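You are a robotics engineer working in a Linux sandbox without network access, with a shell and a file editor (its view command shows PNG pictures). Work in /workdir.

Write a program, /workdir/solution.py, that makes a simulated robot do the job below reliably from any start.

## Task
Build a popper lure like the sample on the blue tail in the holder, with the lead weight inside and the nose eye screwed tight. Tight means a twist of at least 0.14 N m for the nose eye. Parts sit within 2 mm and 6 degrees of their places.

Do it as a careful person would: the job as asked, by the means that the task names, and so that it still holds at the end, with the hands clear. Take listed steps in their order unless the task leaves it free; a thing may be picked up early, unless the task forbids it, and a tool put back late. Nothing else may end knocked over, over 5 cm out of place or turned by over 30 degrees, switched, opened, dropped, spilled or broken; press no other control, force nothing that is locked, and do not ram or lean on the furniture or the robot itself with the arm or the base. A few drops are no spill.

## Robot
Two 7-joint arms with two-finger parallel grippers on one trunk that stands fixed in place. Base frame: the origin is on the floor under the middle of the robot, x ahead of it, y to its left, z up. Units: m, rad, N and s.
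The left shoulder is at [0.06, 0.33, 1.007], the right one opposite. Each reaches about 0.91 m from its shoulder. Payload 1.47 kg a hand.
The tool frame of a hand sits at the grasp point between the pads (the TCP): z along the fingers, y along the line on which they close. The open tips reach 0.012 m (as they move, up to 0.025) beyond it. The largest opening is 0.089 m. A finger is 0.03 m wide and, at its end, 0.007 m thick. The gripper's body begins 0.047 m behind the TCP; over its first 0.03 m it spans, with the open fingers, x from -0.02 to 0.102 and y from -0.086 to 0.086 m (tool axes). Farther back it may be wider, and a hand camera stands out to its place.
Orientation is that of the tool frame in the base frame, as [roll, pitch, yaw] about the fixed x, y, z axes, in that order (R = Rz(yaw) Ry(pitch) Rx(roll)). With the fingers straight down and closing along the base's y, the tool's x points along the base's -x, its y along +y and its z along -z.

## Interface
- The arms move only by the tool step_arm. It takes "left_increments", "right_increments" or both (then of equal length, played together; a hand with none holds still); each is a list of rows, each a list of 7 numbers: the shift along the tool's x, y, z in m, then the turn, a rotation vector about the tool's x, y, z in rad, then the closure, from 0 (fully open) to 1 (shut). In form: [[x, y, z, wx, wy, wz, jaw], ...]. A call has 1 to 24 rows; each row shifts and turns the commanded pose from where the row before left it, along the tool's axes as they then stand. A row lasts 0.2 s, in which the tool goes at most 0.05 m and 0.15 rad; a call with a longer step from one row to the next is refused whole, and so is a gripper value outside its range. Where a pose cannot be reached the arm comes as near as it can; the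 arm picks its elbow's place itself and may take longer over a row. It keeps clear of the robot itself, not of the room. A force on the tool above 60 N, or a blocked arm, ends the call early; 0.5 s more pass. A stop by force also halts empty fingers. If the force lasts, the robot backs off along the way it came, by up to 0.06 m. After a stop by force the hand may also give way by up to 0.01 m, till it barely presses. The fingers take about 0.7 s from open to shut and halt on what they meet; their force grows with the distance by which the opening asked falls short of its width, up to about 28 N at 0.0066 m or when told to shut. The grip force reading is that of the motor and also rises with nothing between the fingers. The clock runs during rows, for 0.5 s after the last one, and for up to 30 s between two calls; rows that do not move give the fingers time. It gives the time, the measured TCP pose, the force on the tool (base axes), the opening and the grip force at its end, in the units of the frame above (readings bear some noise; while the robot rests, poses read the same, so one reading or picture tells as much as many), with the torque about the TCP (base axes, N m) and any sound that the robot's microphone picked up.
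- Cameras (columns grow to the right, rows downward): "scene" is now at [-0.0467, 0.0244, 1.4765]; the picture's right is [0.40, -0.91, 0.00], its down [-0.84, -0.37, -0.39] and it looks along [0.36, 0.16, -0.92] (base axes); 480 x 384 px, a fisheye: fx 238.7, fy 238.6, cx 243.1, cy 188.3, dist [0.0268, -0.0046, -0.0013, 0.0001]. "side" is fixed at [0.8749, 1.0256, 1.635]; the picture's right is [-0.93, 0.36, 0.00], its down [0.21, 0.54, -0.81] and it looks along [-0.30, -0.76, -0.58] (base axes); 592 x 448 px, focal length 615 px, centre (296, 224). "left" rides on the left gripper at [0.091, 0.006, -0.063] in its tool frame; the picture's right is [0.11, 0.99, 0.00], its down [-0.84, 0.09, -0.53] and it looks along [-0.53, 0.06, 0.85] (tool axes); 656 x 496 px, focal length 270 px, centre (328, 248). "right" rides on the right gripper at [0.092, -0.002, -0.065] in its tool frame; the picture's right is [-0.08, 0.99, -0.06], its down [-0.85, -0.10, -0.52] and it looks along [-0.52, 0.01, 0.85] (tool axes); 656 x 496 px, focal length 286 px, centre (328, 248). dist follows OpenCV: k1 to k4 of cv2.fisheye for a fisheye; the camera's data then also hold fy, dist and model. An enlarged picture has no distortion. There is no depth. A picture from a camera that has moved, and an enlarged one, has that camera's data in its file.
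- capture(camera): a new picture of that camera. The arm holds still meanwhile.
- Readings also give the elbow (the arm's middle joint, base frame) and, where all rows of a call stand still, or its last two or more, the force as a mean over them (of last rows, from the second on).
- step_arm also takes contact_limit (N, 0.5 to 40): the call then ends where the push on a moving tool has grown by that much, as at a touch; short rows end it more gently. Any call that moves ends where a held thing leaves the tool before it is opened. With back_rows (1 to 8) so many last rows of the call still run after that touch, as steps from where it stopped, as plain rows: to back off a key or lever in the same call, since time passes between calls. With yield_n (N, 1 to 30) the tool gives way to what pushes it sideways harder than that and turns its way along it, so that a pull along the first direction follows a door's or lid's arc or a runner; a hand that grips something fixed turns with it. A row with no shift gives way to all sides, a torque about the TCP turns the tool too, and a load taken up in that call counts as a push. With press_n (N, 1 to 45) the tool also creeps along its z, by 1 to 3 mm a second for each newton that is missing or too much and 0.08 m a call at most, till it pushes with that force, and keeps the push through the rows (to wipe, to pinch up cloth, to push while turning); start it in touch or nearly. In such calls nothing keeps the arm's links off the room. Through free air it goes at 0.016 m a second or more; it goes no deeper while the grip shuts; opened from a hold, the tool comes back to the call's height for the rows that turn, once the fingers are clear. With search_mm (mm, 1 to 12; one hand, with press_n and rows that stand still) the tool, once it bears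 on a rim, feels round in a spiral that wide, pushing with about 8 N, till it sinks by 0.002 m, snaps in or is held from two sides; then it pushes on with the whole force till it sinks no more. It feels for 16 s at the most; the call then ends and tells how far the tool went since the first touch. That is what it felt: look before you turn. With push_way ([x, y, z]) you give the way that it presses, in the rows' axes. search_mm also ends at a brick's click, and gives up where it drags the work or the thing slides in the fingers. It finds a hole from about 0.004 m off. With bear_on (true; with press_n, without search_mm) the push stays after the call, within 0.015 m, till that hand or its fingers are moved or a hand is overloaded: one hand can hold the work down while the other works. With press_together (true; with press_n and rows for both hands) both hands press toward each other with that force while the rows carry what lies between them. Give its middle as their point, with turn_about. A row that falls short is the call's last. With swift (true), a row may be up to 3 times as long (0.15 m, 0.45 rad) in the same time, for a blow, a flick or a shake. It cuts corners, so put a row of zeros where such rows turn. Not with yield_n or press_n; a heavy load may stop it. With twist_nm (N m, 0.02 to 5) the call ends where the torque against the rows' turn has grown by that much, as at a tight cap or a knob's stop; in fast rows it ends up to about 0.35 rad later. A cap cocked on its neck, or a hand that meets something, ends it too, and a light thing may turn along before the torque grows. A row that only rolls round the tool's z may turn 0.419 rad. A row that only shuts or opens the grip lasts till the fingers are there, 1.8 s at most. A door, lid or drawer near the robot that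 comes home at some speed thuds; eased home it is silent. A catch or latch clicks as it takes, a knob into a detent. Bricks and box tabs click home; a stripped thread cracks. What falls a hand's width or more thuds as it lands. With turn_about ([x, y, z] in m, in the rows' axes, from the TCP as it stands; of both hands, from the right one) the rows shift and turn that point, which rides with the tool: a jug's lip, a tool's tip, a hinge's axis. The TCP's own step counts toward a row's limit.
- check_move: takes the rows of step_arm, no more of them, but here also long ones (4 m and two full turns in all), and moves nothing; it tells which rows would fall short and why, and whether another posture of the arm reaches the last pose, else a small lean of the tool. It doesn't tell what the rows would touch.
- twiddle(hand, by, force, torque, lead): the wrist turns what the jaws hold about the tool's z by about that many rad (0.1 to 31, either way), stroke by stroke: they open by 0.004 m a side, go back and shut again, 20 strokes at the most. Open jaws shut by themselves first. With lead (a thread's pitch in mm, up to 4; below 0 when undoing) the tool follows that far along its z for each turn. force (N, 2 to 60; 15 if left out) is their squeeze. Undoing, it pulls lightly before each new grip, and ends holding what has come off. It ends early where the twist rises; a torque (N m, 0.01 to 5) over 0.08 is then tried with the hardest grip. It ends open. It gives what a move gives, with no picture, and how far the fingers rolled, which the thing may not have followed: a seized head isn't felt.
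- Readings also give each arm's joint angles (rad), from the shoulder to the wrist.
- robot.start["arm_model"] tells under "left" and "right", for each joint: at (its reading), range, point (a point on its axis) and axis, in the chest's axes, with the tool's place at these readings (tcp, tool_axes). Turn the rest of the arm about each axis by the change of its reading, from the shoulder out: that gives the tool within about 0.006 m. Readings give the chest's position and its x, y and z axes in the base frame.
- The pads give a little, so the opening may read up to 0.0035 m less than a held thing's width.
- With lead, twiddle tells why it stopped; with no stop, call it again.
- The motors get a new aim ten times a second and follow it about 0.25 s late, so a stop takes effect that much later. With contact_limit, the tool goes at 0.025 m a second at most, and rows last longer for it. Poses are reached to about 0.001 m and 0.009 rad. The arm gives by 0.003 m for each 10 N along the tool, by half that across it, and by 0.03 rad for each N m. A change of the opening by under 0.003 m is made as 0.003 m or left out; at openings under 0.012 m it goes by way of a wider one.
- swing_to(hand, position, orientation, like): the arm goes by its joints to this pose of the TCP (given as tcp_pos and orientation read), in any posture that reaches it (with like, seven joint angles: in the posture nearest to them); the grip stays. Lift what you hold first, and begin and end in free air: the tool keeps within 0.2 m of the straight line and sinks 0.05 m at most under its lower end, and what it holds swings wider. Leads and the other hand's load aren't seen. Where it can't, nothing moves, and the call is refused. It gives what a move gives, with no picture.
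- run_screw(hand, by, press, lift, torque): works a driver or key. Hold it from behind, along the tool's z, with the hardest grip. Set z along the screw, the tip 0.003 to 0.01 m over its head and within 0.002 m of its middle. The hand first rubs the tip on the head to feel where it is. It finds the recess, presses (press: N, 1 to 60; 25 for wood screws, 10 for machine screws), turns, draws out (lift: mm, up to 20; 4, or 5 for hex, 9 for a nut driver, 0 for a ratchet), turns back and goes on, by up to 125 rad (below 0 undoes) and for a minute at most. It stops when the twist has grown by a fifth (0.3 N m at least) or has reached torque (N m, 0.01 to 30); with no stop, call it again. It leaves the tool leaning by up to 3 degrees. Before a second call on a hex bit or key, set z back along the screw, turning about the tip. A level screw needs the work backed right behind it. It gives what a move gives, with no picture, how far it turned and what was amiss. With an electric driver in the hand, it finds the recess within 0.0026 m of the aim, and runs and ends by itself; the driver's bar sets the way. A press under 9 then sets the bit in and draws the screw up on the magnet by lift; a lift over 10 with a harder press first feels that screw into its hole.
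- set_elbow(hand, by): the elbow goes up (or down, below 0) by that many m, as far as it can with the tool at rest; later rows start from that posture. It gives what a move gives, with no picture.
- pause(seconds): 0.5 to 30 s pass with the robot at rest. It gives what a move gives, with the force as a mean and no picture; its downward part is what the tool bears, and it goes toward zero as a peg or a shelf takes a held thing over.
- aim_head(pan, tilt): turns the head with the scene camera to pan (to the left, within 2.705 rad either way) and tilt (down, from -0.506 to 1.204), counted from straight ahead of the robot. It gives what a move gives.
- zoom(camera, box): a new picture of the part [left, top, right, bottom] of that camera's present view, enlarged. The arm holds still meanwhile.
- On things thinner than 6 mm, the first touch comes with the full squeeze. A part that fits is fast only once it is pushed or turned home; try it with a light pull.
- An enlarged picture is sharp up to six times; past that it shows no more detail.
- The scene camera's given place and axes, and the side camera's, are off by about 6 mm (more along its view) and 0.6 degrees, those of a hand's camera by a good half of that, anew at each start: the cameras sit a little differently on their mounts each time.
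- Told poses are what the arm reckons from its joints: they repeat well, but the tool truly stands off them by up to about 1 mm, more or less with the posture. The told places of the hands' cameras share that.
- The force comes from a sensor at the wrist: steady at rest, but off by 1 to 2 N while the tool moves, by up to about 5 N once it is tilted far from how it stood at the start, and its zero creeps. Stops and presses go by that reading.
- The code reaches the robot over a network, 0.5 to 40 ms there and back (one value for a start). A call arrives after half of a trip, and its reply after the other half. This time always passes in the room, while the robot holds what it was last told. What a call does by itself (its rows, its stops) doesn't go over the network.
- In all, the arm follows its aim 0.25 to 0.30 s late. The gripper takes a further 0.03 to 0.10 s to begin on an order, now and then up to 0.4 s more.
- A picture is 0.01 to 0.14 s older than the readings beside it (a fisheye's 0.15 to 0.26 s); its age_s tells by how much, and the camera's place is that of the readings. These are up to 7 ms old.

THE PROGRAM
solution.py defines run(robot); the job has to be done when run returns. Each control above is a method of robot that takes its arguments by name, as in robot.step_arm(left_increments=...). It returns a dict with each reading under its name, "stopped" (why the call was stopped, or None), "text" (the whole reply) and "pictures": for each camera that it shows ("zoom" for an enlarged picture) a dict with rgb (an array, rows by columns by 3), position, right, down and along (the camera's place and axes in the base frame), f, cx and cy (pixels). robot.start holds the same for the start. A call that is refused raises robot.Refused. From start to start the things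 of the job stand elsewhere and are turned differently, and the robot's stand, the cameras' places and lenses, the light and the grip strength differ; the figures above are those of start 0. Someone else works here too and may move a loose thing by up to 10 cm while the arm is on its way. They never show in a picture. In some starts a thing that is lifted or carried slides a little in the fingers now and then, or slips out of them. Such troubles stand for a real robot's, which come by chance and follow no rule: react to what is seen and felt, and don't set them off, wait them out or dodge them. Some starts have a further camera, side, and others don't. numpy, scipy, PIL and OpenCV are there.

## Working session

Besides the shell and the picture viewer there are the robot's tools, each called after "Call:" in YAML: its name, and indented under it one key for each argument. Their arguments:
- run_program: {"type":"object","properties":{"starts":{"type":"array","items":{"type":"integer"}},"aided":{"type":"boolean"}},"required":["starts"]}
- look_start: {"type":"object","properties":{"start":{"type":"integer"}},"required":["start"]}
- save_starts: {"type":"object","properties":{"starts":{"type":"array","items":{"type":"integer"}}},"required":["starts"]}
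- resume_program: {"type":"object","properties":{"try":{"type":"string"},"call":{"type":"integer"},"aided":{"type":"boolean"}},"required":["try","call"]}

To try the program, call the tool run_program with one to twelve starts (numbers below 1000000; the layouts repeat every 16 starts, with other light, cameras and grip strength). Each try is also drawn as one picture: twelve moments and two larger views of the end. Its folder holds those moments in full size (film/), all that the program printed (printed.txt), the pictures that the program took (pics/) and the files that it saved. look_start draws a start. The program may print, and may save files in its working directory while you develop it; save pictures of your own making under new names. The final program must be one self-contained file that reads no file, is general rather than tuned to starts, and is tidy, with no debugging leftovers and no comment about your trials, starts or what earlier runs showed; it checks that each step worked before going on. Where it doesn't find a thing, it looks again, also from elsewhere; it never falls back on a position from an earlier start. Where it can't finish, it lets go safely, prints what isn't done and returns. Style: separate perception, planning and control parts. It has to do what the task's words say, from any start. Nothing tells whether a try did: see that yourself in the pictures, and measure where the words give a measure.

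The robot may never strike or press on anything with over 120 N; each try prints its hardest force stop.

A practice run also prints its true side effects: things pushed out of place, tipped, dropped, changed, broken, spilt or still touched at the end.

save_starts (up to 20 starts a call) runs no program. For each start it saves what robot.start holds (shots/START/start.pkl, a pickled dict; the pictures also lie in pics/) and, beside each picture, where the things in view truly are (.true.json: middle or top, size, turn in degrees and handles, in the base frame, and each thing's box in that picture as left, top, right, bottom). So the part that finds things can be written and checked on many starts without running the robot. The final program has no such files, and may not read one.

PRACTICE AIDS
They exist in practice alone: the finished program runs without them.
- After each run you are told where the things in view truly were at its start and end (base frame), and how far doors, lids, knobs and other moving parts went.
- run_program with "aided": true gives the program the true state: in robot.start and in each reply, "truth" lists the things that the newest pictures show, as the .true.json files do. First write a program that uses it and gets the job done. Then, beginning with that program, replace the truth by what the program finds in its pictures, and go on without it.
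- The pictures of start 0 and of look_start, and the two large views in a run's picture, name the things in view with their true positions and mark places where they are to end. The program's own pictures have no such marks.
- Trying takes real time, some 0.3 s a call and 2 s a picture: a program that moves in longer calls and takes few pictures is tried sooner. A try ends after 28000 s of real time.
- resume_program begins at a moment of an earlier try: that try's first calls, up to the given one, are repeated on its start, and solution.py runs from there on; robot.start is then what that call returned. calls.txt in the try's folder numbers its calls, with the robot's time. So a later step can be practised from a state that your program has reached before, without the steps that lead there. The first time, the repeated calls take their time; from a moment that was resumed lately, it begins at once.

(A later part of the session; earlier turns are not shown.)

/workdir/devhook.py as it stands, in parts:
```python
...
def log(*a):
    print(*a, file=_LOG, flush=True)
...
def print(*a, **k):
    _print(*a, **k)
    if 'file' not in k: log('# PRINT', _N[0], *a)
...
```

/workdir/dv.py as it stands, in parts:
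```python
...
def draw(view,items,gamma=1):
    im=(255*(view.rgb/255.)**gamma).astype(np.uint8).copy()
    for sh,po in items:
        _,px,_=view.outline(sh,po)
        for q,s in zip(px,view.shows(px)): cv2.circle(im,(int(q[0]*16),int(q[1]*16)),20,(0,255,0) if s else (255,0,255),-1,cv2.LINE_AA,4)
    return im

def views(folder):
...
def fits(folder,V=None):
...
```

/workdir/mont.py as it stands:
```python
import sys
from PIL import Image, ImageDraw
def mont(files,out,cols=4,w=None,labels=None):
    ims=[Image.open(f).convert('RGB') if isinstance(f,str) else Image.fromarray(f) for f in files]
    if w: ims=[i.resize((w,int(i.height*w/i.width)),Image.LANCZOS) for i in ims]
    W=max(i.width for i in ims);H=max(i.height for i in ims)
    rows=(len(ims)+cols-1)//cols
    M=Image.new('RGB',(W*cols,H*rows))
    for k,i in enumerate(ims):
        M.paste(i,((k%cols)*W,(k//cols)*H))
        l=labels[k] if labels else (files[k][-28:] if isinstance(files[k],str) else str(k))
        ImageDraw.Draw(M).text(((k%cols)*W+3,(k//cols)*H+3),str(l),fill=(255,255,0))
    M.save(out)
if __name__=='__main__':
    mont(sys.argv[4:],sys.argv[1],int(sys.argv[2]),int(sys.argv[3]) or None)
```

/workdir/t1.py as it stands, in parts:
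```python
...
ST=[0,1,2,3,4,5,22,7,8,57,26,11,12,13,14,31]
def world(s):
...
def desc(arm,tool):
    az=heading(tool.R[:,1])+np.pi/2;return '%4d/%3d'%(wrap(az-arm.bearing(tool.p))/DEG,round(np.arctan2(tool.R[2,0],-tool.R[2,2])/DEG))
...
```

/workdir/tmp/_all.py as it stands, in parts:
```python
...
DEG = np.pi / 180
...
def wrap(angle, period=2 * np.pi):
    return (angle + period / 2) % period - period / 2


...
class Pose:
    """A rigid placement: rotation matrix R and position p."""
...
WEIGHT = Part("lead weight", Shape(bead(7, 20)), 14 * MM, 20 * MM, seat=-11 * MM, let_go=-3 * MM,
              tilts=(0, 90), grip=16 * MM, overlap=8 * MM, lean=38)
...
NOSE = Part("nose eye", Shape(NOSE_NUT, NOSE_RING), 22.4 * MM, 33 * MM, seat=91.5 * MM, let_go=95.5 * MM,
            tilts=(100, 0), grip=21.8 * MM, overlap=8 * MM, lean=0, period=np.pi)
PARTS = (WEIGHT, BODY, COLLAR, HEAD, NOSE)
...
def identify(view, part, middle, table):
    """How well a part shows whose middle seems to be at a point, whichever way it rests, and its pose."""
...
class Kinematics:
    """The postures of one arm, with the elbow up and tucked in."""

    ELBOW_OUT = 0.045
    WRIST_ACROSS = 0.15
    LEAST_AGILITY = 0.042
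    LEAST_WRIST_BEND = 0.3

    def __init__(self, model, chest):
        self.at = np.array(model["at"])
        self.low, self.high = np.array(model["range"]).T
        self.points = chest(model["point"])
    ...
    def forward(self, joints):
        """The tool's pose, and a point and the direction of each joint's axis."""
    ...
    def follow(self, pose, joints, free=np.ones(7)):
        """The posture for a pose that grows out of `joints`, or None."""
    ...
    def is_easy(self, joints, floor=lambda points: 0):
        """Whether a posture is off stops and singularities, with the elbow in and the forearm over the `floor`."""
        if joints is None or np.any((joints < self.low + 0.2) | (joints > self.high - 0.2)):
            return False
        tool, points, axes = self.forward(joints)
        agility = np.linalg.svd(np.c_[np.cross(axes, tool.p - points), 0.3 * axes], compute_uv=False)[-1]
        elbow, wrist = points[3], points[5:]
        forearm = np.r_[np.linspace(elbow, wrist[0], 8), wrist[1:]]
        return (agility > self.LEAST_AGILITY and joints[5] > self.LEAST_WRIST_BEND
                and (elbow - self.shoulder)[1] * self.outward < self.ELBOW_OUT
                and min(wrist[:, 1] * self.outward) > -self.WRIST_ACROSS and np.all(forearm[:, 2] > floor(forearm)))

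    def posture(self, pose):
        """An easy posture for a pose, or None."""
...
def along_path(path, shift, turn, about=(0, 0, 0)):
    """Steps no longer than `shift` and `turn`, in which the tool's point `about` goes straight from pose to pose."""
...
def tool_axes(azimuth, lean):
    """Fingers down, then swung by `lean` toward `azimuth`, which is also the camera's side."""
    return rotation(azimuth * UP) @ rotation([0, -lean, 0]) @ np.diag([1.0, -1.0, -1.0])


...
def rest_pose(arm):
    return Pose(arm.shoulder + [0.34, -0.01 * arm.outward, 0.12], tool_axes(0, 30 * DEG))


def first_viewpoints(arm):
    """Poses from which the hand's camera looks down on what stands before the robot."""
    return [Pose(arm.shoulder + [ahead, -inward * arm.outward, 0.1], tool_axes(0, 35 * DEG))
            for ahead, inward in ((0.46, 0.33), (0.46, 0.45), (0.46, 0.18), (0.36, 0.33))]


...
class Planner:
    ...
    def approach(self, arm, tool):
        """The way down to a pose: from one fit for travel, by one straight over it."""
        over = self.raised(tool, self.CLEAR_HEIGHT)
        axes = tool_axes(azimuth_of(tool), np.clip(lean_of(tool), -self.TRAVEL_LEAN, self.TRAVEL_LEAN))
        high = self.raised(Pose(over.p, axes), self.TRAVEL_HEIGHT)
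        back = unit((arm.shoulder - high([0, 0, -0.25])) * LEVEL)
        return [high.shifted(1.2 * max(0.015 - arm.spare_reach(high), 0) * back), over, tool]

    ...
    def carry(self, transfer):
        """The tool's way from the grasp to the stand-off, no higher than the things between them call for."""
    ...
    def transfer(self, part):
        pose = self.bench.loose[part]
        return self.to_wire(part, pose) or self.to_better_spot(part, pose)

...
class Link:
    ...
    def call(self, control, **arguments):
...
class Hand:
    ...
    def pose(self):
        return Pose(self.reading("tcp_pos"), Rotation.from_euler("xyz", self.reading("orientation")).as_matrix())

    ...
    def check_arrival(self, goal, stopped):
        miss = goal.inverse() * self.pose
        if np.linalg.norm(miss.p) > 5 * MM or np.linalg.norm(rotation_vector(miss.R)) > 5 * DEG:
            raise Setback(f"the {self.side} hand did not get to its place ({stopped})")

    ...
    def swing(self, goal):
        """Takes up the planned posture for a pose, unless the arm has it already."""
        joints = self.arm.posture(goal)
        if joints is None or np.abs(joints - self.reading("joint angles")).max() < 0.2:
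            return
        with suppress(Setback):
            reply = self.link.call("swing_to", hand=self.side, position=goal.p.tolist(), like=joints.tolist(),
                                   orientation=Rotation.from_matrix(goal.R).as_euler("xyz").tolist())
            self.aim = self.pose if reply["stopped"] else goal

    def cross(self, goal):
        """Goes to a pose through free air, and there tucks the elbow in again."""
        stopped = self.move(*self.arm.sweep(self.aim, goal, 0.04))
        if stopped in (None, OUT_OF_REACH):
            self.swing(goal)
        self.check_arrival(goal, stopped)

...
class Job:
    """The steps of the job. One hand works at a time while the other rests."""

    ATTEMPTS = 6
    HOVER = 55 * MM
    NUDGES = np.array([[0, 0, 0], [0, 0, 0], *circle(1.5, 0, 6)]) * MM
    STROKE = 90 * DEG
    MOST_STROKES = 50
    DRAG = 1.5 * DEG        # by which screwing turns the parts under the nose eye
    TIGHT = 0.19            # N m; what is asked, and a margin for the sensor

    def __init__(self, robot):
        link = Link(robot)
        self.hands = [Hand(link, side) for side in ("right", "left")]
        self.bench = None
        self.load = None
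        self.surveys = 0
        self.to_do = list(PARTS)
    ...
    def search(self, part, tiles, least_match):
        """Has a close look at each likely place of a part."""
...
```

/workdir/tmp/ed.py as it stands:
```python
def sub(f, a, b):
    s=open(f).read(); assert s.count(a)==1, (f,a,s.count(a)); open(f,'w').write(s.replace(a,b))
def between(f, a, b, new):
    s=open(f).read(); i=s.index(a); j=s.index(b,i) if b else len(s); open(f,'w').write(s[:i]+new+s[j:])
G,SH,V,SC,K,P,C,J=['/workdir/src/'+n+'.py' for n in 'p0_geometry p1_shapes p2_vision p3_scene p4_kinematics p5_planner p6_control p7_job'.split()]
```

View /workdir/runs/020_start141/film.png

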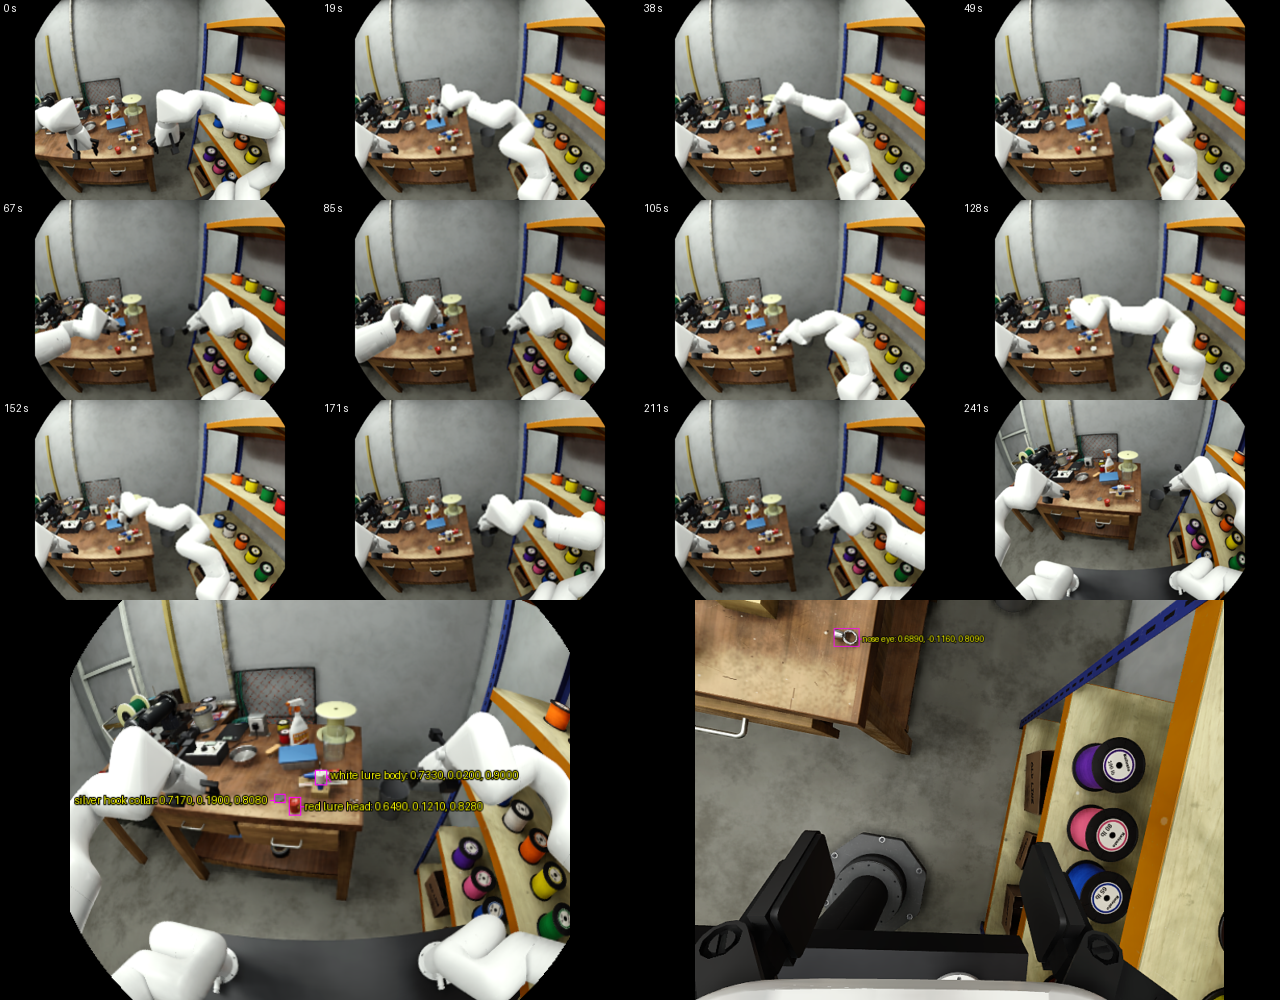

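```bash
cd /workdir && cat mock.py; cat tmp/ed.py; echo $PYTHONPATH
```

```text
from t1 import *
import t1,dv
G=dv.__dict__
class Fake:
    class Refused(Exception):pass
    def __init__(s,n):
        s.start=pickle.load(open(f'shots/{n}/start.pkl','rb'));s.r=dict(s.start);s.b,_=world(n);s.P=dict(s.b.loose);s.held=None;s.t=0;s.n=0;s.turn=0
        s.pose={h:Pose(s.r[h+'_tcp_pos'],Rotation.from_euler('xyz',s.r[h+'_orientation']).as_matrix()) for h in('left','right')}
    def reply(s,**k):
        s.n+=1
        for h,p in s.pose.items(): s.r[h+'_tcp_pos']=p.p;s.r[h+'_orientation']=Rotation.from_matrix(p.R).as_euler('xyz');s.r[h+'_ft_torque']=[0,0,max(0,s.turn/DEG-2200)*.004*bool(s.held)]
        return {**s.r,'stopped':None,'text':'',**k}
    def set(s,h,p):
        s.pose[h]=p
        if s.held:
            q=p*s.held[1]
            if s.held[0] is NOSE and stands(q) and q.p[2]<s.b.tip[2]: s.turn-=wrap(q.yaw-s.P[NOSE].yaw);q=q.at_height(s.b.tip[2]-.0045-min(s.turn/6.28*.0007,.004))
            s.P[s.held[0]]=q
    def swing_to(s,hand,position,orientation,like): s.t+=3;s.set(hand,Pose(position,Rotation.from_euler('xyz',orientation).as_matrix()));return s.reply()
    def pause(s,seconds):s.t+=seconds;return s.reply()
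    def step_arm(s,**k):
        h='left' if 'left_increments' in k else 'right';rows=k[h+'_increments'];assert 0<len(rows)<=24;s.t+=.5;f=3 if k.get('swift') else 1
        for r in rows:
            assert np.linalg.norm(r[:3])<=.05*f and np.linalg.norm(r[3:6])<=.15*f,r
            s.t+=.2;s.set(h,s.pose[h]*Pose(r[:3],rotation(r[3:6])));w=.089*(1-r[6])
            if r[6]==1 and not s.held:
                p=min(s.P,key=lambda p:np.linalg.norm(s.P[p](p.grip*UP)-s.pose[h]([0,0,.016])));s.held=p,s.pose[h].inverse()*s.P[p];s.t+=1
            if r[6]<1 and s.held:
                p=s.held[0];s.held=None;s.t+=1
                if np.linalg.norm((s.P[p].p-s.b.tip)[:2])<.005 and p is not NOSE:s.P[p]=s.P[p].at_height(s.b.place(p).p[2])
            s.r[h+'_gripper_width']=s.held[0].width if s.held else w
            if 'twist_nm' in k and s.turn/DEG>2240:return s.reply(stopped='twist')
        return s.reply()
    def capture(s,camera):return s.reply(pictures=s.start['pictures'])
    def zoom(s,camera,box):return s.reply(pictures={'zoom':s.start['pictures'][camera]})
for n in map(int,sys.argv[1:]):
    F=Fake(n)
    G.update(tail_guesses=lambda v:[F.b.tail],confirm_tail=lambda v,g:Pose(g.p),sight_wire=lambda *a:1,solve_mount=lambda *a:(Pose(),F.b.tip),holder_yaw=lambda s:F.b.tail.yaw,find_sample=lambda *a:F.b.sample,
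      part_guesses=lambda v,p,*a:[F.P[p]],find_tip=lambda v,t:(1,t),**{k:(lambda v,p,*a:(1,F.P[p])) for k in('identify','find_resting','find_held','find_threaded')})
    t=time.time();run(F);print(n,F.n,'calls',F.t,'s; cpu',time.time()-t,F.turn/DEG,[round(wrap(F.P[p].yaw-F.b.tail.yaw)/DEG,1) for p in(COLLAR,HEAD)])
def sub(f, a, b):
    s=open(f).read(); assert s.count(a)==1, (f,a,s.count(a)); open(f,'w').write(s.replace(a,b))
def between(f, a, b, new):
    s=open(f).read(); i=s.index(a); j=s.index(b,i) if b else len(s); open(f,'w').write(s[:i]+new+s[j:])
G,SH,V,SC,K,P,C,J=['/workdir/src/'+n+'.py' for n in 'p0_geometry p1_shapes p2_vision p3_scene p4_kinematics p5_planner p6_control p7_job'.split()]
```

```bash
cd /workdir && grep "^#" runs/020_start143/log.txt | grep -i "weight\|PRINT" | cut -c1-200 | head -50; sed -n 30,60p dv.py
```

```text
# 83 find_resting v83 lead weight P([569.1 190.6 798.9] yaw0.0 tilt0.0) 0.014 6.283 => [0.819, P([569.2 190.3 798.9] yaw0.0 tilt0.0)] 0.1s
# 83 find_resting v83 lead weight P([568.9 201.  805.9] yaw0.0 tilt90.0) 0.014 6.283 => [0.391, P([564.  185.4 805.9] yaw120.0 tilt90.0)] 0.2s
# 83 identify v83 lead weight [569.1 190.6 808.9] 0.799 => [0.819, P([569.2 190.3 798.9] yaw0.0 tilt0.0)] 0.3s
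# 84 transfer  lead weight => T(L P([566.5 193.  834.5] yaw-45.0 tilt142.0) -> P([685.8  93.3 904.5] yaw-54.9 tilt142.0) wire=True) 0.9s
# 89 find_resting v89 lead weight P([569.2 190.3 798.9] yaw0.0 tilt0.0) 0.008 => [0.664, P([568.9 190.1 798.9] yaw0.0 tilt0.0)] 0.1s
# PRINT 92 Setback with the lead weight: the left hand did not get to its place (stopped in row 5 (left hand): the held thing left the tool; the commanded pose is now the measured one).
# 108 find_resting v108 lead weight P([463.   -2.2 798.9] yaw0.0 tilt0.0) 0.014 6.283 => [0.253, P([462.7  -1.6 798.9] yaw0.0 tilt0.0)] 0.1s
# 108 find_resting v108 lead weight P([462.    7.8 805.9] yaw0.0 tilt90.0) 0.014 6.283 => [0.232, P([456.4  -6.6 805.9] yaw-175.1 tilt90.0)] 0.2s
# 108 identify v108 lead weight [463.   -2.2 808.9] 0.799 => [0.253, P([462.7  -1.6 798.9] yaw0.0 tilt0.0)] 0.3s
# 109 find_resting v109 lead weight P([626.3 139.8 798.9] yaw0.0 tilt0.0) 0.014 6.283 => [0.322, P([626.1 140.1 798.9] yaw0.0 tilt0.0)] 0.1s
# 109 find_resting v109 lead weight P([626.5 150.9 805.9] yaw0.0 tilt90.0) 0.014 6.283 => [0.397, P([618.3 147.2 805.9] yaw71.7 tilt90.0)] 0.2s
# 109 identify v109 lead weight [626.3 139.8 808.9] 0.799 => [0.358, P([618.3 147.2 805.9] yaw71.7 tilt90.0)] 0.3s
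# 110 find_resting v110 lead weight P([ 698.7 -217.6  798.9] yaw0.0 tilt0.0) 0.014 6.283 => [0.220, P([ 699.  -217.5  798.9] yaw0.0 tilt0.0)] 0.1s
# 110 find_resting v110 lead weight P([ 699.5 -209.1  805.9] yaw0.0 tilt90.0) 0.014 6.283 => [0.437, P([ 689.1 -213.3  805.9] yaw115.6 tilt90.0)] 0.2s
# 110 identify v110 lead weight [ 698.7 -217.6  808.9] 0.799 => [0.394, P([ 689.1 -213.3  805.9] yaw115.6 tilt90.0)] 0.3s
# 111 find_resting v111 lead weight P([ 736.4 -289.4  798.9] yaw0.0 tilt0.0) 0.014 6.283 => [0.208, P([ 722.3 -298.7  798.9] yaw0.0 tilt0.0)] 0.1s
# 111 find_resting v111 lead weight P([ 737.5 -281.5  805.9] yaw0.0 tilt90.0) 0.014 6.283 => [0.557, P([ 728.2 -294.9  805.9] yaw115.7 tilt90.0)] 0.2s
# 111 identify v111 lead weight [ 737.5 -291.5  805.9] 0.799 => [0.501, P([ 728.2 -294.9  805.9] yaw115.7 tilt90.0)] 0.3s
# 112 find_resting v112 lead weight P([ 636.6 -259.5  798.9] yaw0.0 tilt0.0) 0.014 6.283 => [0.172, P([ 639.2 -247.   798.9] yaw0.0 tilt0.0)] 0.1s
# 112 find_resting v112 lead weight P([ 637.  -251.3  805.9] yaw0.0 tilt90.0) 0.014 6.283 => [0.580, P([ 648.8 -257.   805.9] yaw-75.7 tilt90.0)] 0.2s
# 112 identify v112 lead weight [ 637.  -261.3  805.9] 0.799 => [0.522, P([ 648.8 -257.   805.9] yaw-75.7 tilt90.0)] 0.3s
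# 113 find_resting v113 lead weight P([ 509.4 -256.2  798.9] yaw0.0 tilt0.0) 0.014 6.283 => [0.206, P([ 512.9 -252.4  798.9] yaw0.0 tilt0.0)] 0.1s
# 113 find_resting v113 lead weight P([ 508.8 -248.   805.9] yaw0.0 tilt90.0) 0.014 6.283 => [0.368, P([ 518.5 -261.2  805.9] yaw-107.5 tilt90.0)] 0.2s
# 113 identify v113 lead weight [ 508.8 -258.   805.9] 0.799 => [0.332, P([ 518.5 -261.2  805.9] yaw-107.5 tilt90.0)] 0.3s
# 115 find_resting v115 lead weight P([463.   -2.2 798.9] yaw0.0 tilt0.0) 0.014 6.283 => [0.243, P([462.6  -1.7 798.9] yaw0.0 tilt0.0)] 0.1s
# 115 find_resting v115 lead weight P([462.    7.8 805.9] yaw0.0 tilt90.0) 0.014 6.283 => [0.235, P([456.4  -6.5 805.9] yaw-175.1 tilt90.0)] 0.2s
# 115 identify v115 lead weight [463.   -2.2 808.9] 0.799 => [0.243, P([462.6  -1.7 798.9] yaw0.0 tilt0.0)] 0.3s
# 116 find_resting v116 lead weight P([599.  139.3 798.9] yaw0.0 tilt0.0) 0.014 6.283 => [0.273, P([598.7 138.5 798.9] yaw0.0 tilt0.0)] 0.1s
# 116 find_resting v116 lead weight P([599.  150.4 805.9] yaw0.0 tilt90.0) 0.014 6.283 => [0.632, P([607.4 154.7 805.9] yaw-30.5 tilt90.0)] 0.2s
# 116 identify v116 lead weight [599.  139.3 808.9] 0.799 => [0.568, P([607.4 154.7 805.9] yaw-30.5 tilt90.0)] 0.3s
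# 117 find_resting v117 lead weight P([ 698.7 -217.6  798.9] yaw0.0 tilt0.0) 0.014 6.283 => [0.211, P([ 698.9 -217.4  798.9] yaw0.0 tilt0.0)] 0.1s
# 117 find_resting v117 lead weight P([ 699.5 -209.1  805.9] yaw0.0 tilt90.0) 0.014 6.283 => [0.441, P([ 689.1 -213.4  805.9] yaw115.5 tilt90.0)] 0.2s
# 117 identify v117 lead weight [ 698.7 -217.6  808.9] 0.799 => [0.397, P([ 689.1 -213.4  805.9] yaw115.5 tilt90.0)] 0.3s
# 118 find_resting v118 lead weight P([ 736.4 -289.4  798.9] yaw0.0 tilt0.0) 0.014 6.283 => [0.213, P([ 722.3 -298.7  798.9] yaw0.0 tilt0.0)] 0.1s
# 118 find_resting v118 lead weight P([ 737.5 -281.5  805.9] yaw0.0 tilt90.0) 0.014 6.283 => [0.557, P([ 728.1 -294.8  805.9] yaw115.7 tilt90.0)] 0.2s
# 118 identify v118 lead weight [ 737.5 -291.5  805.9] 0.799 => [0.501, P([ 728.1 -294.8  805.9] yaw115.7 tilt90.0)] 0.3s
# 119 find_resting v119 lead weight P([602.3 144.9 798.9] yaw0.0 tilt0.0) 0.014 6.283 => [0.261, P([598.7 138.4 798.9] yaw0.0 tilt0.0)] 0.1s
# 119 find_resting v119 lead weight P([602.4 156.1 805.9] yaw0.0 tilt90.0) 0.014 6.283 => [0.651, P([607.5 154.6 805.9] yaw-30.6 tilt90.0)] 0.2s
# 119 identify v119 lead weight [602.4 146.1 805.9] 0.799 => [0.585, P([607.5 154.6 805.9] yaw-30.6 tilt90.0)] 0.3s
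# 120 find_resting v120 lead weight P([ 636.6 -259.5  798.9] yaw0.0 tilt0.0) 0.014 6.283 => [0.173, P([ 639.2 -247.   798.9] yaw0.0 tilt0.0)] 0.1s
# 120 find_resting v120 lead weight P([ 637.  -251.3  805.9] yaw0.0 tilt90.0) 0.014 6.283 => [0.582, P([ 648.8 -257.   805.9] yaw-75.7 tilt90.0)] 0.2s
# 120 identify v120 lead weight [ 637.  -261.3  805.9] 0.799 => [0.524, P([ 648.8 -257.   805.9] yaw-75.7 tilt90.0)] 0.3s
# 120 transfer  lead weight => None 0.1s
# PRINT 120 Setback with the lead weight: no grip on it leads to the wire.
# 132 find_resting v132 lead weight P([625.9 150.8 798.9] yaw0.0 tilt0.0) 0.014 6.283 => [0.330, P([625.9 150.4 798.9] yaw0.0 tilt0.0)] 0.1s
# 132 find_resting v132 lead weight P([626.1 159.7 805.9] yaw0.0 tilt90.0) 0.014 6.283 => [0.450, P([617.1 143.4 805.9] yaw105.7 tilt90.0)] 0.2s
# 132 identify v132 lead weight [625.9 150.8 808.9] 0.799 => [0.405, P([617.1 143.4 805.9] yaw105.7 tilt90.0)] 0.3s
# 133 find_resting v133 lead weight P([462.7 208.7 798.9] yaw0.0 tilt0.0) 0.014 6.283 => [0.238, P([462.5 208.5 798.9] yaw0.0 tilt0.0)] 0.1s
# 133 find_resting v133 lead weight P([461.8 218.  805.9] yaw0.0 tilt90.0) 0.014 6.283 => [0.164, P([460.4 200.6 805.9] yaw-134.7 tilt90.0)] 0.2s
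# 133 identify v133 lead weight [462.7 208.7 808.9] 0.799 => [0.238, P([462.5 208.5 798.9] yaw0.0 tilt0.0)] 0.3s
            except EOFError: break
            out.append((name,[V[x] if k=='view' else Pose(**x) if k=='pose' else PARTS[x] if k=='part' else x for k,x in a]))
    return out
```

```bash
cd /workdir && cat > tmp/a2.py <<'E'
from dv import *
f='runs/020_start143';V=views(f);ims=[]
for name,a in fits(f,V):
    if name=='identify' and a[0].n in (110,111,112,119,132,83):
        m,p=identify(*a);print(a[0].n,m);ims.append(draw(a[0],[(WEIGHT.shape,p)]))
mont(ims,'tmp/m.png',3,520)
E
OMP_NUM_THREADS=1 python3 tmp/a2.py; cat mont.py
```

```text
83 0.8189463192189234
110 0.3936688708651598
111 0.5011438345607323
112 0.5224248752472508
119 0.5854657786233084
132 0.40521489923650567
import sys
from PIL import Image, ImageDraw
def mont(files,out,cols=4,w=None,labels=None):
    ims=[Image.open(f).convert('RGB') if isinstance(f,str) else Image.fromarray(f) for f in files]
    if w: ims=[i.resize((w,int(i.height*w/i.width)),Image.LANCZOS) for i in ims]
    W=max(i.width for i in ims);H=max(i.height for i in ims)
    rows=(len(ims)+cols-1)//cols
    M=Image.new('RGB',(W*cols,H*rows))
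    for k,i in enumerate(ims):
        M.paste(i,((k%cols)*W,(k//cols)*H))
        l=labels[k] if labels else (files[k][-28:] if isinstance(files[k],str) else str(k))
        ImageDraw.Draw(M).text(((k%cols)*W+3,(k//cols)*H+3),str(l),fill=(255,255,0))
    M.save(out)
if __name__=='__main__':
    mont(sys.argv[4:],sys.argv[1],int(sys.argv[2]),int(sys.argv[3]) or None)
```

View /workdir/tmp/m.png

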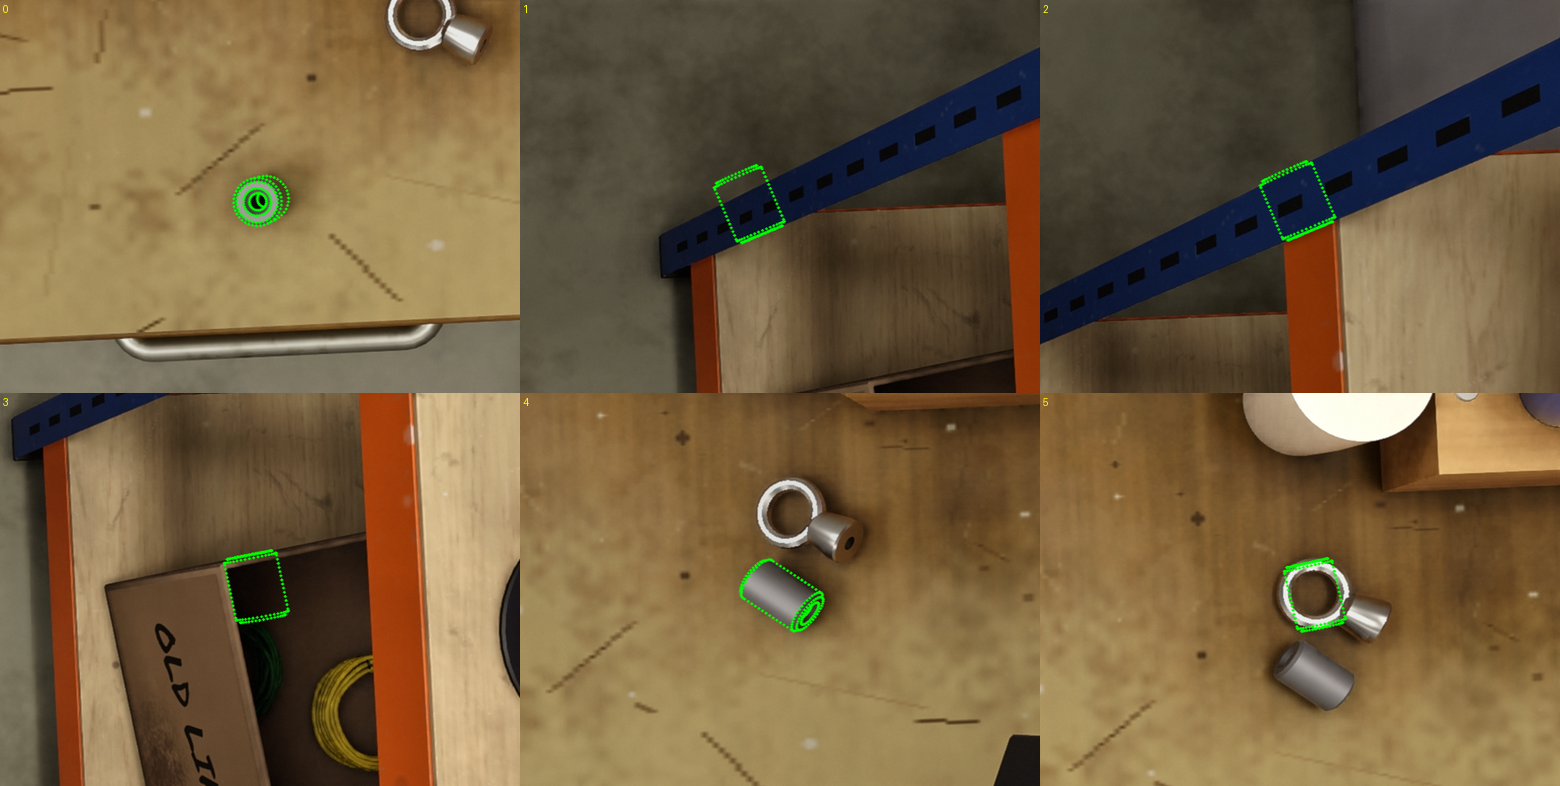

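```bash
cd /workdir && for f in runs/*/log.txt; do grep -v "^   J" $f | grep -m2 -B2 "^[0-9].*held thing left" | cut -c1-170 | sed "s|^|${f:5:12} |"; done; grep -h "PRINT" runs/0{15,16,20}*/log.txt | cut -c1-150 | sort | awk '{$3="";print}' | sort | uniq -c | sort -rn | head -20
```

```text
016_start129 # 131 lower => 0.000 0.0s
016_start129 132 t161.4 step_ l 2 rows [0. 0. 0. 0. 0. 0.]  -> p [620.6  94.9 821.3] F [-0.3, -0.4, 3.5] T [0.08, 0.05, 0.01] w42.2 g 27.8  
016_start129 133 t163.9 step_ l 8 rows [ 169.2    0.  -216.5    0.     0.     0. ]  -> p [ 620.1   95.3 1095.7] F [-0.2, -0.6, 0.6] T [0.11, 0.0, 0.04] w12.8 g 2.7 stopped in row 8 (l
016_start132 # 85 lower => 0.000 0.0s
016_start132 86 t87.6 step_ l 2 rows [0. 0. 0. 0. 0. 0.]  -> p [523.3 163.8 831.4] F [0.0, -0.2, 0.4] T [0.04, 0.01, 0.01] w13.7 g 28.1  
016_start132 87 t89.1 step_ l 8 rows [ 164.1    0.  -210.     0.     0.     0. ]  -> p [ 522.8  164.2 1018. ] F [0.3, -0.2, 0.0] T [0.01, 0.03, -0.02] w0.0 g 22.4 stopped in row 6 (le
016_start132 --
016_start132 # PRINT 289 Setback with the nose eye: swing_to was refused: it found no way there; nothing moved.
016_start132 290 t389.9 swing l   -> p [ 580.6  105.  1093.4] F [-0.5, -0.3, -0.5] T [0.04, -0.06, 0.0] w22.2 g 27.7  
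016_start132 291 t391.3 step_ l 7 rows [ -1.5  -0.1 247.3   0.    0.    0. ]  -> p [581.2 104.7 941.2] F [-0.7, -0.5, -0.1] T [0.07, -0.1, -0.01] w0.0 g 20.4 stopped in row 5 (left ha
016_start133 # 216 lower => 0.000 0.0s
016_start133 217 t307.1 step_ l 2 rows [0. 0. 0. 0. 0. 0.]  -> p [647.5 -50.7 820.3] F [0.3, -0.5, -0.2] T [0.04, 0.05, 0.01] w22.6 g 27.6  
016_start133 218 t308.6 step_ l 8 rows [ 115.6    0.  -247.9    0.     0.     0. ]  -> p [647.1 -50.8 957.9] F [0.9, -0.8, -0.6] T [0.1, 0.12, 0.03] w0.0 g 22.5 stopped in row 4 (left
020_start138 # 115 lower => 0.000 0.0s
020_start138 116 t140.5 step_ r 2 rows [0. 0. 0. 0. 0. 0.]  -> p [616.4 158.3 858.7] F [-0.1, 0.3, 1.5] T [-0.07, 0.02, -0.01] w41.3 g 27.7  
020_start138 117 t143.4 step_ r 19 rows [ -23.6  259.3 -223.  -135.8   -0.3  294.8]  -> p [657.4 -26.4 925.9] F [-0.2, 0.9, -0.7] T [-0.08, -0.07, -0.05] w0.0 g 18.6 stopped in row 11
020_start138 --
020_start138 # 218 lower => 0.000 0.0s
020_start138 219 t303.5 step_ l 2 rows [0. 0. 0. 0. 0. 0.]  -> p [708.2  63.9 857.5] F [-0.1, 0.1, 2.2] T [-0.01, -0.08, -0.01] w44.3 g 28.0  
020_start138 220 t305.8 step_ l 15 rows [  89.7  156.8 -172.9 -365.4    1.7  463.9]  -> p [690.  -16.2 924.1] F [-0.4, 0.1, -0.2] T [-0.01, -0.08, -0.01] w0.0 g 20.9 stopped in row 7 
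020_start143 # 90 lower => 0.000 0.0s
020_start143 91 t96.4 step_ l 2 rows [0. 0. 0. 0. 0. 0.]  -> p [567.  192.8 834.2] F [0.0, 0.1, 0.5] T [0.0, 0.0, 0.01] w13.6 g 27.7  
020_start143 92 t97.9 step_ l 14 rows [ 225.3  -27.2  -66.  -107.4   -0.3  132.9]  -> p [609.6 159.1 869.4] F [-0.1, 0.2, 0.0] T [-0.02, -0.03, 0.01] w0.0 g 23.4 stopped in row 5 (lef
      6 # PRINT  The lure is built and its nose eye is tight.
      6 # PRINT  Setback with the nose eye: the wire was not seen well enough.
      5 # PRINT  Setback with the red head: it was not found.
      5 # PRINT  Setback with the lead weight: no grip on it leads to the wire.
      5 # PRINT  Setback with the hook collar: it is not to be seen.
      5 # PRINT  Setback with the hook collar: it does not stay in its place.
      5 # PRINT  Not mounted: lead weight, white body, hook collar, red head, nose eye
      4 # PRINT  Stopped: swing_to was refused: it found no way there; nothing moved.
      4 # PRINT  Setback with the nose eye: swing_to was refused: it found no way there; nothing moved.
      4 # PRINT  Not mounted: nose eye
      2 # PRINT  Stopped: the right hand did not get to its place (stopped in row 11 (right hand): the arm was blocked; the commanded pose is now the measur
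      2 # PRINT  Stopped: the hook collar could not be mounted.
      2 # PRINT  Setback with the hook collar: the right hand did not get to its place (stopped in row 8 (right hand): the arm was blocked; the commanded p
      2 # PRINT  Not mounted: hook collar, red head, nose eye
      1 # PRINT  Stopped: the right hand did not get to its place (stopped in row 9 (right hand): the arm was blocked (forearm on something outside); the co
      1 # PRINT  Stopped: the right hand did not get to its place (stopped in row 3 (right hand): the arm was blocked; the commanded pose is now the measur
      1 # PRINT  Stopped: the right hand did not get to its place (stopped in row 2 (right hand): the arm was blocked; the commanded pose is now the measure
      1 # PRINT  Stopped: the right hand did not get to its place (stopped in row 2 (right hand): the arm was blocked (forearm on something outside); the co
      1 # PRINT  Stopped: the right hand did not get to its place (stopped in row 12 (right hand): the arm was blocked (forearm on something outside); the c
      1 # PRINT  Stopped: the red head could not be mounted.
```

```bash
cd /workdir && cat > tmp/e1.py <<'E'
from ed import *
sub(K,"ELBOW_OUT = 0.045","ELBOW_OUT = 0.012")
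sub(P,"Pose(arm.shoulder + [0.34, -0.01 * arm.outward, 0.12], tool_axes(0, 30 * DEG))","Pose(arm.shoulder + [0.5, 0, 0.22], tool_axes(0, 5 * DEG))")
sub(P,"((0.46, 0.33), (0.46, 0.45), (0.46, 0.18), (0.36, 0.33))","((0.48, 0.33), (0.48, 0.45), (0.54, 0.18), (0.58, 0.33))")
sub(J,"TIGHT = 0.19 ","TIGHT = 0.21 ")
between(C,"        with suppress(Setback):\n            reply","    def cross",'''        try:
            reply = self.link.call("swing_to", hand=self.side, position=goal.p.tolist(), like=joints.tolist(),
                                   orientation=Rotation.from_matrix(goal.R).as_euler("xyz").tolist())
        except Setback:
            return      # nothing has moved
        self.aim = self.pose if reply["stopped"] else goal
        self.check_arrival(goal, reply["stopped"])

''')
sub('mock.py',"    def reply(s,**k):","""        s.K={h:Kinematics(s.start['arm_model'][h],Pose(s.r['chest position'],np.array(s.r['chest axes']).T)) for h in s.pose};s.out=(0,0);s.near=(9,0)
    def body(s,h):
        tool,pts,ax=s.K[h].forward(np.array(s.r[h+'_joint angles']))
        c=np.r_[np.linspace(pts[3],pts[4],6),np.linspace(pts[4],tool([0,0,-.247]),2),np.linspace(tool([0,0,-.247]),tool([0,0,-.07]),4),tool([[0,.04,-.03],[0,-.04,-.03],[.07,0,-.08]])]
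        return c,pts[3,1]-.11*abs(ax[3,1])
    def joints(s,h,j):
        assert j is not None,'IK'
        s.r[h+'_joint angles']=j;(a,y),(b,_)=s.body('right'),s.body('left')
        if s.n>3:s.out=min(s.out,(round(float(y),3),s.n));s.near=min(s.near,(round(float(np.linalg.norm(a[:,None]-b,axis=2).min()-.12),3),s.n,h))
    def reply(s,**k):""")
sub('mock.py',"like): s.t+=3;","like): s.t+=3;[s.joints(hand,j) for j in np.linspace(s.r[hand+'_joint angles'],like,8)];")
sub('mock.py',";w=.089*(1-r[6])",";w=.089*(1-r[6]);s.joints(h,s.K[h].follow(s.pose[h],s.r[h+'_joint angles']))")
sub('mock.py',"print(n,F.n,'calls',F.t,'s; cpu',time.time()-t,F.turn/DEG,","print(n,F.n,'calls %.0f s; cpu %.0f'%(F.t,time.time()-t),F.out,F.near,")
sub('mock.py',"[round(wrap(F.P[p].yaw-F.b.tail.yaw)/DEG,1)","[round(float(wrap(F.P[p].yaw-F.b.tail.yaw)/DEG),1)")
sub('mock.py',"map(int,sys.argv[1:])","map(int,sys.argv[1:] or ST)")
E
PYTHONPATH=tmp python3 tmp/e1.py && OMP_NUM_THREADS=1 timeout 550 python3 mock.py | grep -v "is built"
```

```text
0 390 calls 628 s; cpu 11 (-0.44, 40) (0.028, 15, 'right') [1.5, 1.5]
1 357 calls 586 s; cpu 6 (-0.44, 41) (0.085, 14, 'right') [0.0, 1.5]
2 390 calls 654 s; cpu 9 (-0.44, 132) (0.073, 163, 'left') [1.5, -178.5]
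3 372 calls 601 s; cpu 6 (-0.44, 39) (0.083, 13, 'right') [0.0, 1.5]
4 367 calls 602 s; cpu 6 (-0.503, 19) (0.094, 235, 'left') [1.5, 1.5]
5 366 calls 606 s; cpu 7 (-0.44, 39) (0.087, 13, 'right') [1.5, 0.0]
22 395 calls 642 s; cpu 7 (-0.44, 40) (0.097, 13, 'right') [1.5, 1.5]
7 347 calls 567 s; cpu 5 (-0.44, 41) (0.08, 13, 'right') [1.5, -180.0]
8 383 calls 633 s; cpu 20 (-0.44, 39) (0.06, 14, 'right') [1.5, -178.5]
57 369 calls 612 s; cpu 6 (-0.44, 41) (0.044, 20, 'right') [1.5, 1.5]
26 380 calls 623 s; cpu 8 (-0.443, 21) (0.033, 62, 'left') [1.5, 1.5]
11 383 calls 632 s; cpu 7 (-0.44, 40) (0.041, 228, 'right') [1.5, -178.5]
12 393 calls 666 s; cpu 10 (-0.44, 39) (0.068, 242, 'right') [1.5, -178.5]
Setback with the nose eye: no grip on it leads to the wire.
Setback with the nose eye: no grip on it leads to the wire.
Setback with the nose eye: no grip on it leads to the wire.
Setback with the nose eye: no grip on it leads to the wire.
Setback with the nose eye: no grip on it leads to the wire.
Setback with the nose eye: no grip on it leads to the wire.
Stopped: the nose eye could not be mounted.
Not mounted: nose eye
13 254 calls 270 s; cpu 140 (-0.44, 40) (0.093, 210, 'left') [1.5, 1.5]
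14 389 calls 634 s; cpu 12 (-0.44, 40) (0.099, 13, 'right') [1.5, -178.5]
31 384 calls 640 s; cpu 6 (-0.44, 40) (0.051, 15, 'right') [1.5, -178.5]
```

```bash
cd /workdir && cat > tmp/a3.py <<'E'
from t1 import *
import re
# contact measure
b,P=world(13);R=P.arms[1]
for s in (135,136,139,141,142):
    L=open(f'runs/020_start{s}/log.txt').read().split('\n')
    for a,c in zip(L,L[1:]):
        if 'blocked' in a and c.startswith('   J'):
            j=np.array(re.search(r'\[(.*?)\]',c)[1].split(),float);t,p,ax=R.forward(j)
            print(s,j,np.round(p[3]*1e3),'%.3f'%(p[3,1]-.11*abs(ax[3,1])),ax[3])
for p in PARTS[:4]: del b.loose[p];b.threaded.append(p)
for e in (.045,.03,.02):
    Kinematics.ELBOW_OUT=e
    b.loose[NOSE]=world(13)[0].loose[NOSE]
    while True:
        t=P.transfer(NOSE)
        if not t:print(e,None);break
        print(e,t.to_wire,'LR'[int(t.arm.outward<0)],desc(t.arm,t.source*t.grip),desc(t.arm,t.goal*t.grip),t.goal.p)
        path=P.approach(t.arm,t.source*t.grip)+P.carry(t)+P.approach(t.arm,t.goal*t.grip)[::-1];j=t.arm.posture(path[0]);o=[]
        for q in along_path(path,.05,.25):
            j=t.arm.follow(q,j);_,pt,ax=t.arm.forward(j);o.append((abs(pt[3,1]),abs(pt[3,1])+.11*abs(ax[3,1])))
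        print('  ',np.max(o,0)*1e3)
        if t.to_wire:break
        b.loose[NOSE]=t.goal
E
OMP_NUM_THREADS=1 timeout 500 python3 tmp/a3.py
```

```text
135 [ 0.6  -0.91 -0.3   2.46 -0.46  1.08  0.47] [ -97. -456. 1227.] -0.554 [-0.39  0.89  0.23]
136 [ 0.58 -0.79 -0.22  2.43 -0.41  1.01  0.52] [ -78. -434. 1250.] -0.533 [-0.41  0.9   0.16]
139 [ 0.59 -0.68 -0.21  2.4  -0.42  0.95  0.57] [ -54. -419. 1267.] -0.519 [-0.41  0.9   0.13]
139 [ 0.52 -0.69 -0.16  2.41 -0.37  0.94  0.52] [ -63. -410. 1266.] -0.511 [-0.38  0.92  0.1 ]
141 [ 0.77 -0.54 -0.24  2.17 -0.12  1.42 -2.07] [  -8. -413. 1285.] -0.506 [-0.53  0.84  0.12]
141 [ 0.57 -0.54 -0.15  2.33 -0.39  0.87  0.59] [ -25. -394. 1285.] -0.493 [-0.43  0.9   0.08]
141 [ 0.48 -0.61 -0.14  2.36 -0.33  0.89  0.46] [ -48. -394. 1277.] -0.497 [-0.36  0.93  0.08]
141 [ 0.41 -0.67 -0.07  2.38 -0.27  0.92  0.45] [ -68. -389. 1269.] -0.493 [-0.35  0.94  0.04]
141 [ 0.29 -0.78 -0.09  2.44 -0.21  0.95  0.29] [-101. -383. 1252.] -0.490 [-0.22  0.97  0.06]
141 [ 0.52 -0.58 -0.09  2.33 -0.34  0.91  0.57] [ -39. -392. 1281.] -0.491 [-0.43  0.9   0.05]
141 [ 0.4  -0.65 -0.11  2.38 -0.28  0.89  0.41] [ -63. -388. 1272.] -0.493 [-0.31  0.95  0.07]
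141 [ 0.39 -0.73 -0.13  2.42 -0.28  0.93  0.37] [ -82. -396. 1260.] -0.501 [-0.29  0.95  0.09]
142 [ 0.66 -0.62 -0.17  2.38 -0.45  0.92  0.68] [ -36. -416. 1276.] -0.510 [-0.5   0.86  0.1 ]
142 [ 0.59 -0.65 -0.14  2.4  -0.41  0.92  0.62] [ -49. -412. 1272.] -0.509 [-0.46  0.88  0.08]
0.045 False R   68/ 25  -10/ 25 [0.66 0.13 0.81]
   [293.33 401.62]
0.045 True L -132/  0  -36/100 [0.73 0.02 0.97]
   [367.52 470.33]
0.03 None
0.02 None
```

```bash
cd /workdir && cat > tmp/e2.py <<'E'
from ed import *
sub(K,"    ELBOW_OUT = 0.012\n","    ELBOW_OUT = {1: 0.08, -1: 0.012}    # to the left, and to the right, where a shelf stands\n")
sub(K,"* self.outward < self.ELBOW_OUT\n","* self.outward < self.ELBOW_OUT[self.outward]\n")
E
PYTHONPATH=tmp python3 tmp/e2.py; sed 's/^        if s.n>3:s.out/        if 10<s.n<24:print(s.n,j,round(y,3),s.pose["right"].p)\n&/' mock.py > tmp/mock2.py; OMP_NUM_THREADS=1 timeout 550 python3 tmp/mock2.py 4 | awk 'NR%3==0' | head -40
```

```text
13 [ 0.62  0.06 -0.13  1.86 -0.17  0.76  0.37] -0.393 [ 0.6  -0.07  1.07]
13 [ 0.69  0.08 -0.13  1.83 -0.46  0.83  0.93] -0.38 [ 0.59 -0.06  1.07]
14 [ 0.76  0.13 -0.12  1.84 -0.7   0.89  1.36] -0.361 [ 0.59 -0.05  1.04]
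19 [ 0.71 -0.09 -0.13  2.05 -0.56  0.76  0.99] -0.41 [ 0.55 -0.08  1.07]
19 [ 0.77 -0.38 -0.27  2.35 -0.37  0.58  0.43] -0.478 [ 0.5  -0.12  1.07]
20 [ 0.71 -0.47 -0.25  2.42 -0.22  0.57  0.16] -0.494 [ 0.48 -0.13  1.07]
20 [ 0.39 -0.47  0.05  2.42  0.04  0.57 -0.03] -0.46 [ 0.48 -0.13  1.07]
20 [ 0.06 -0.47  0.35  2.42  0.31  0.57 -0.23] -0.419 [ 0.48 -0.13  1.07]
4 366 calls 599 s; cpu 6 (-0.503, 19) (0.094, 234, 'left') [1.5, 1.5]
```

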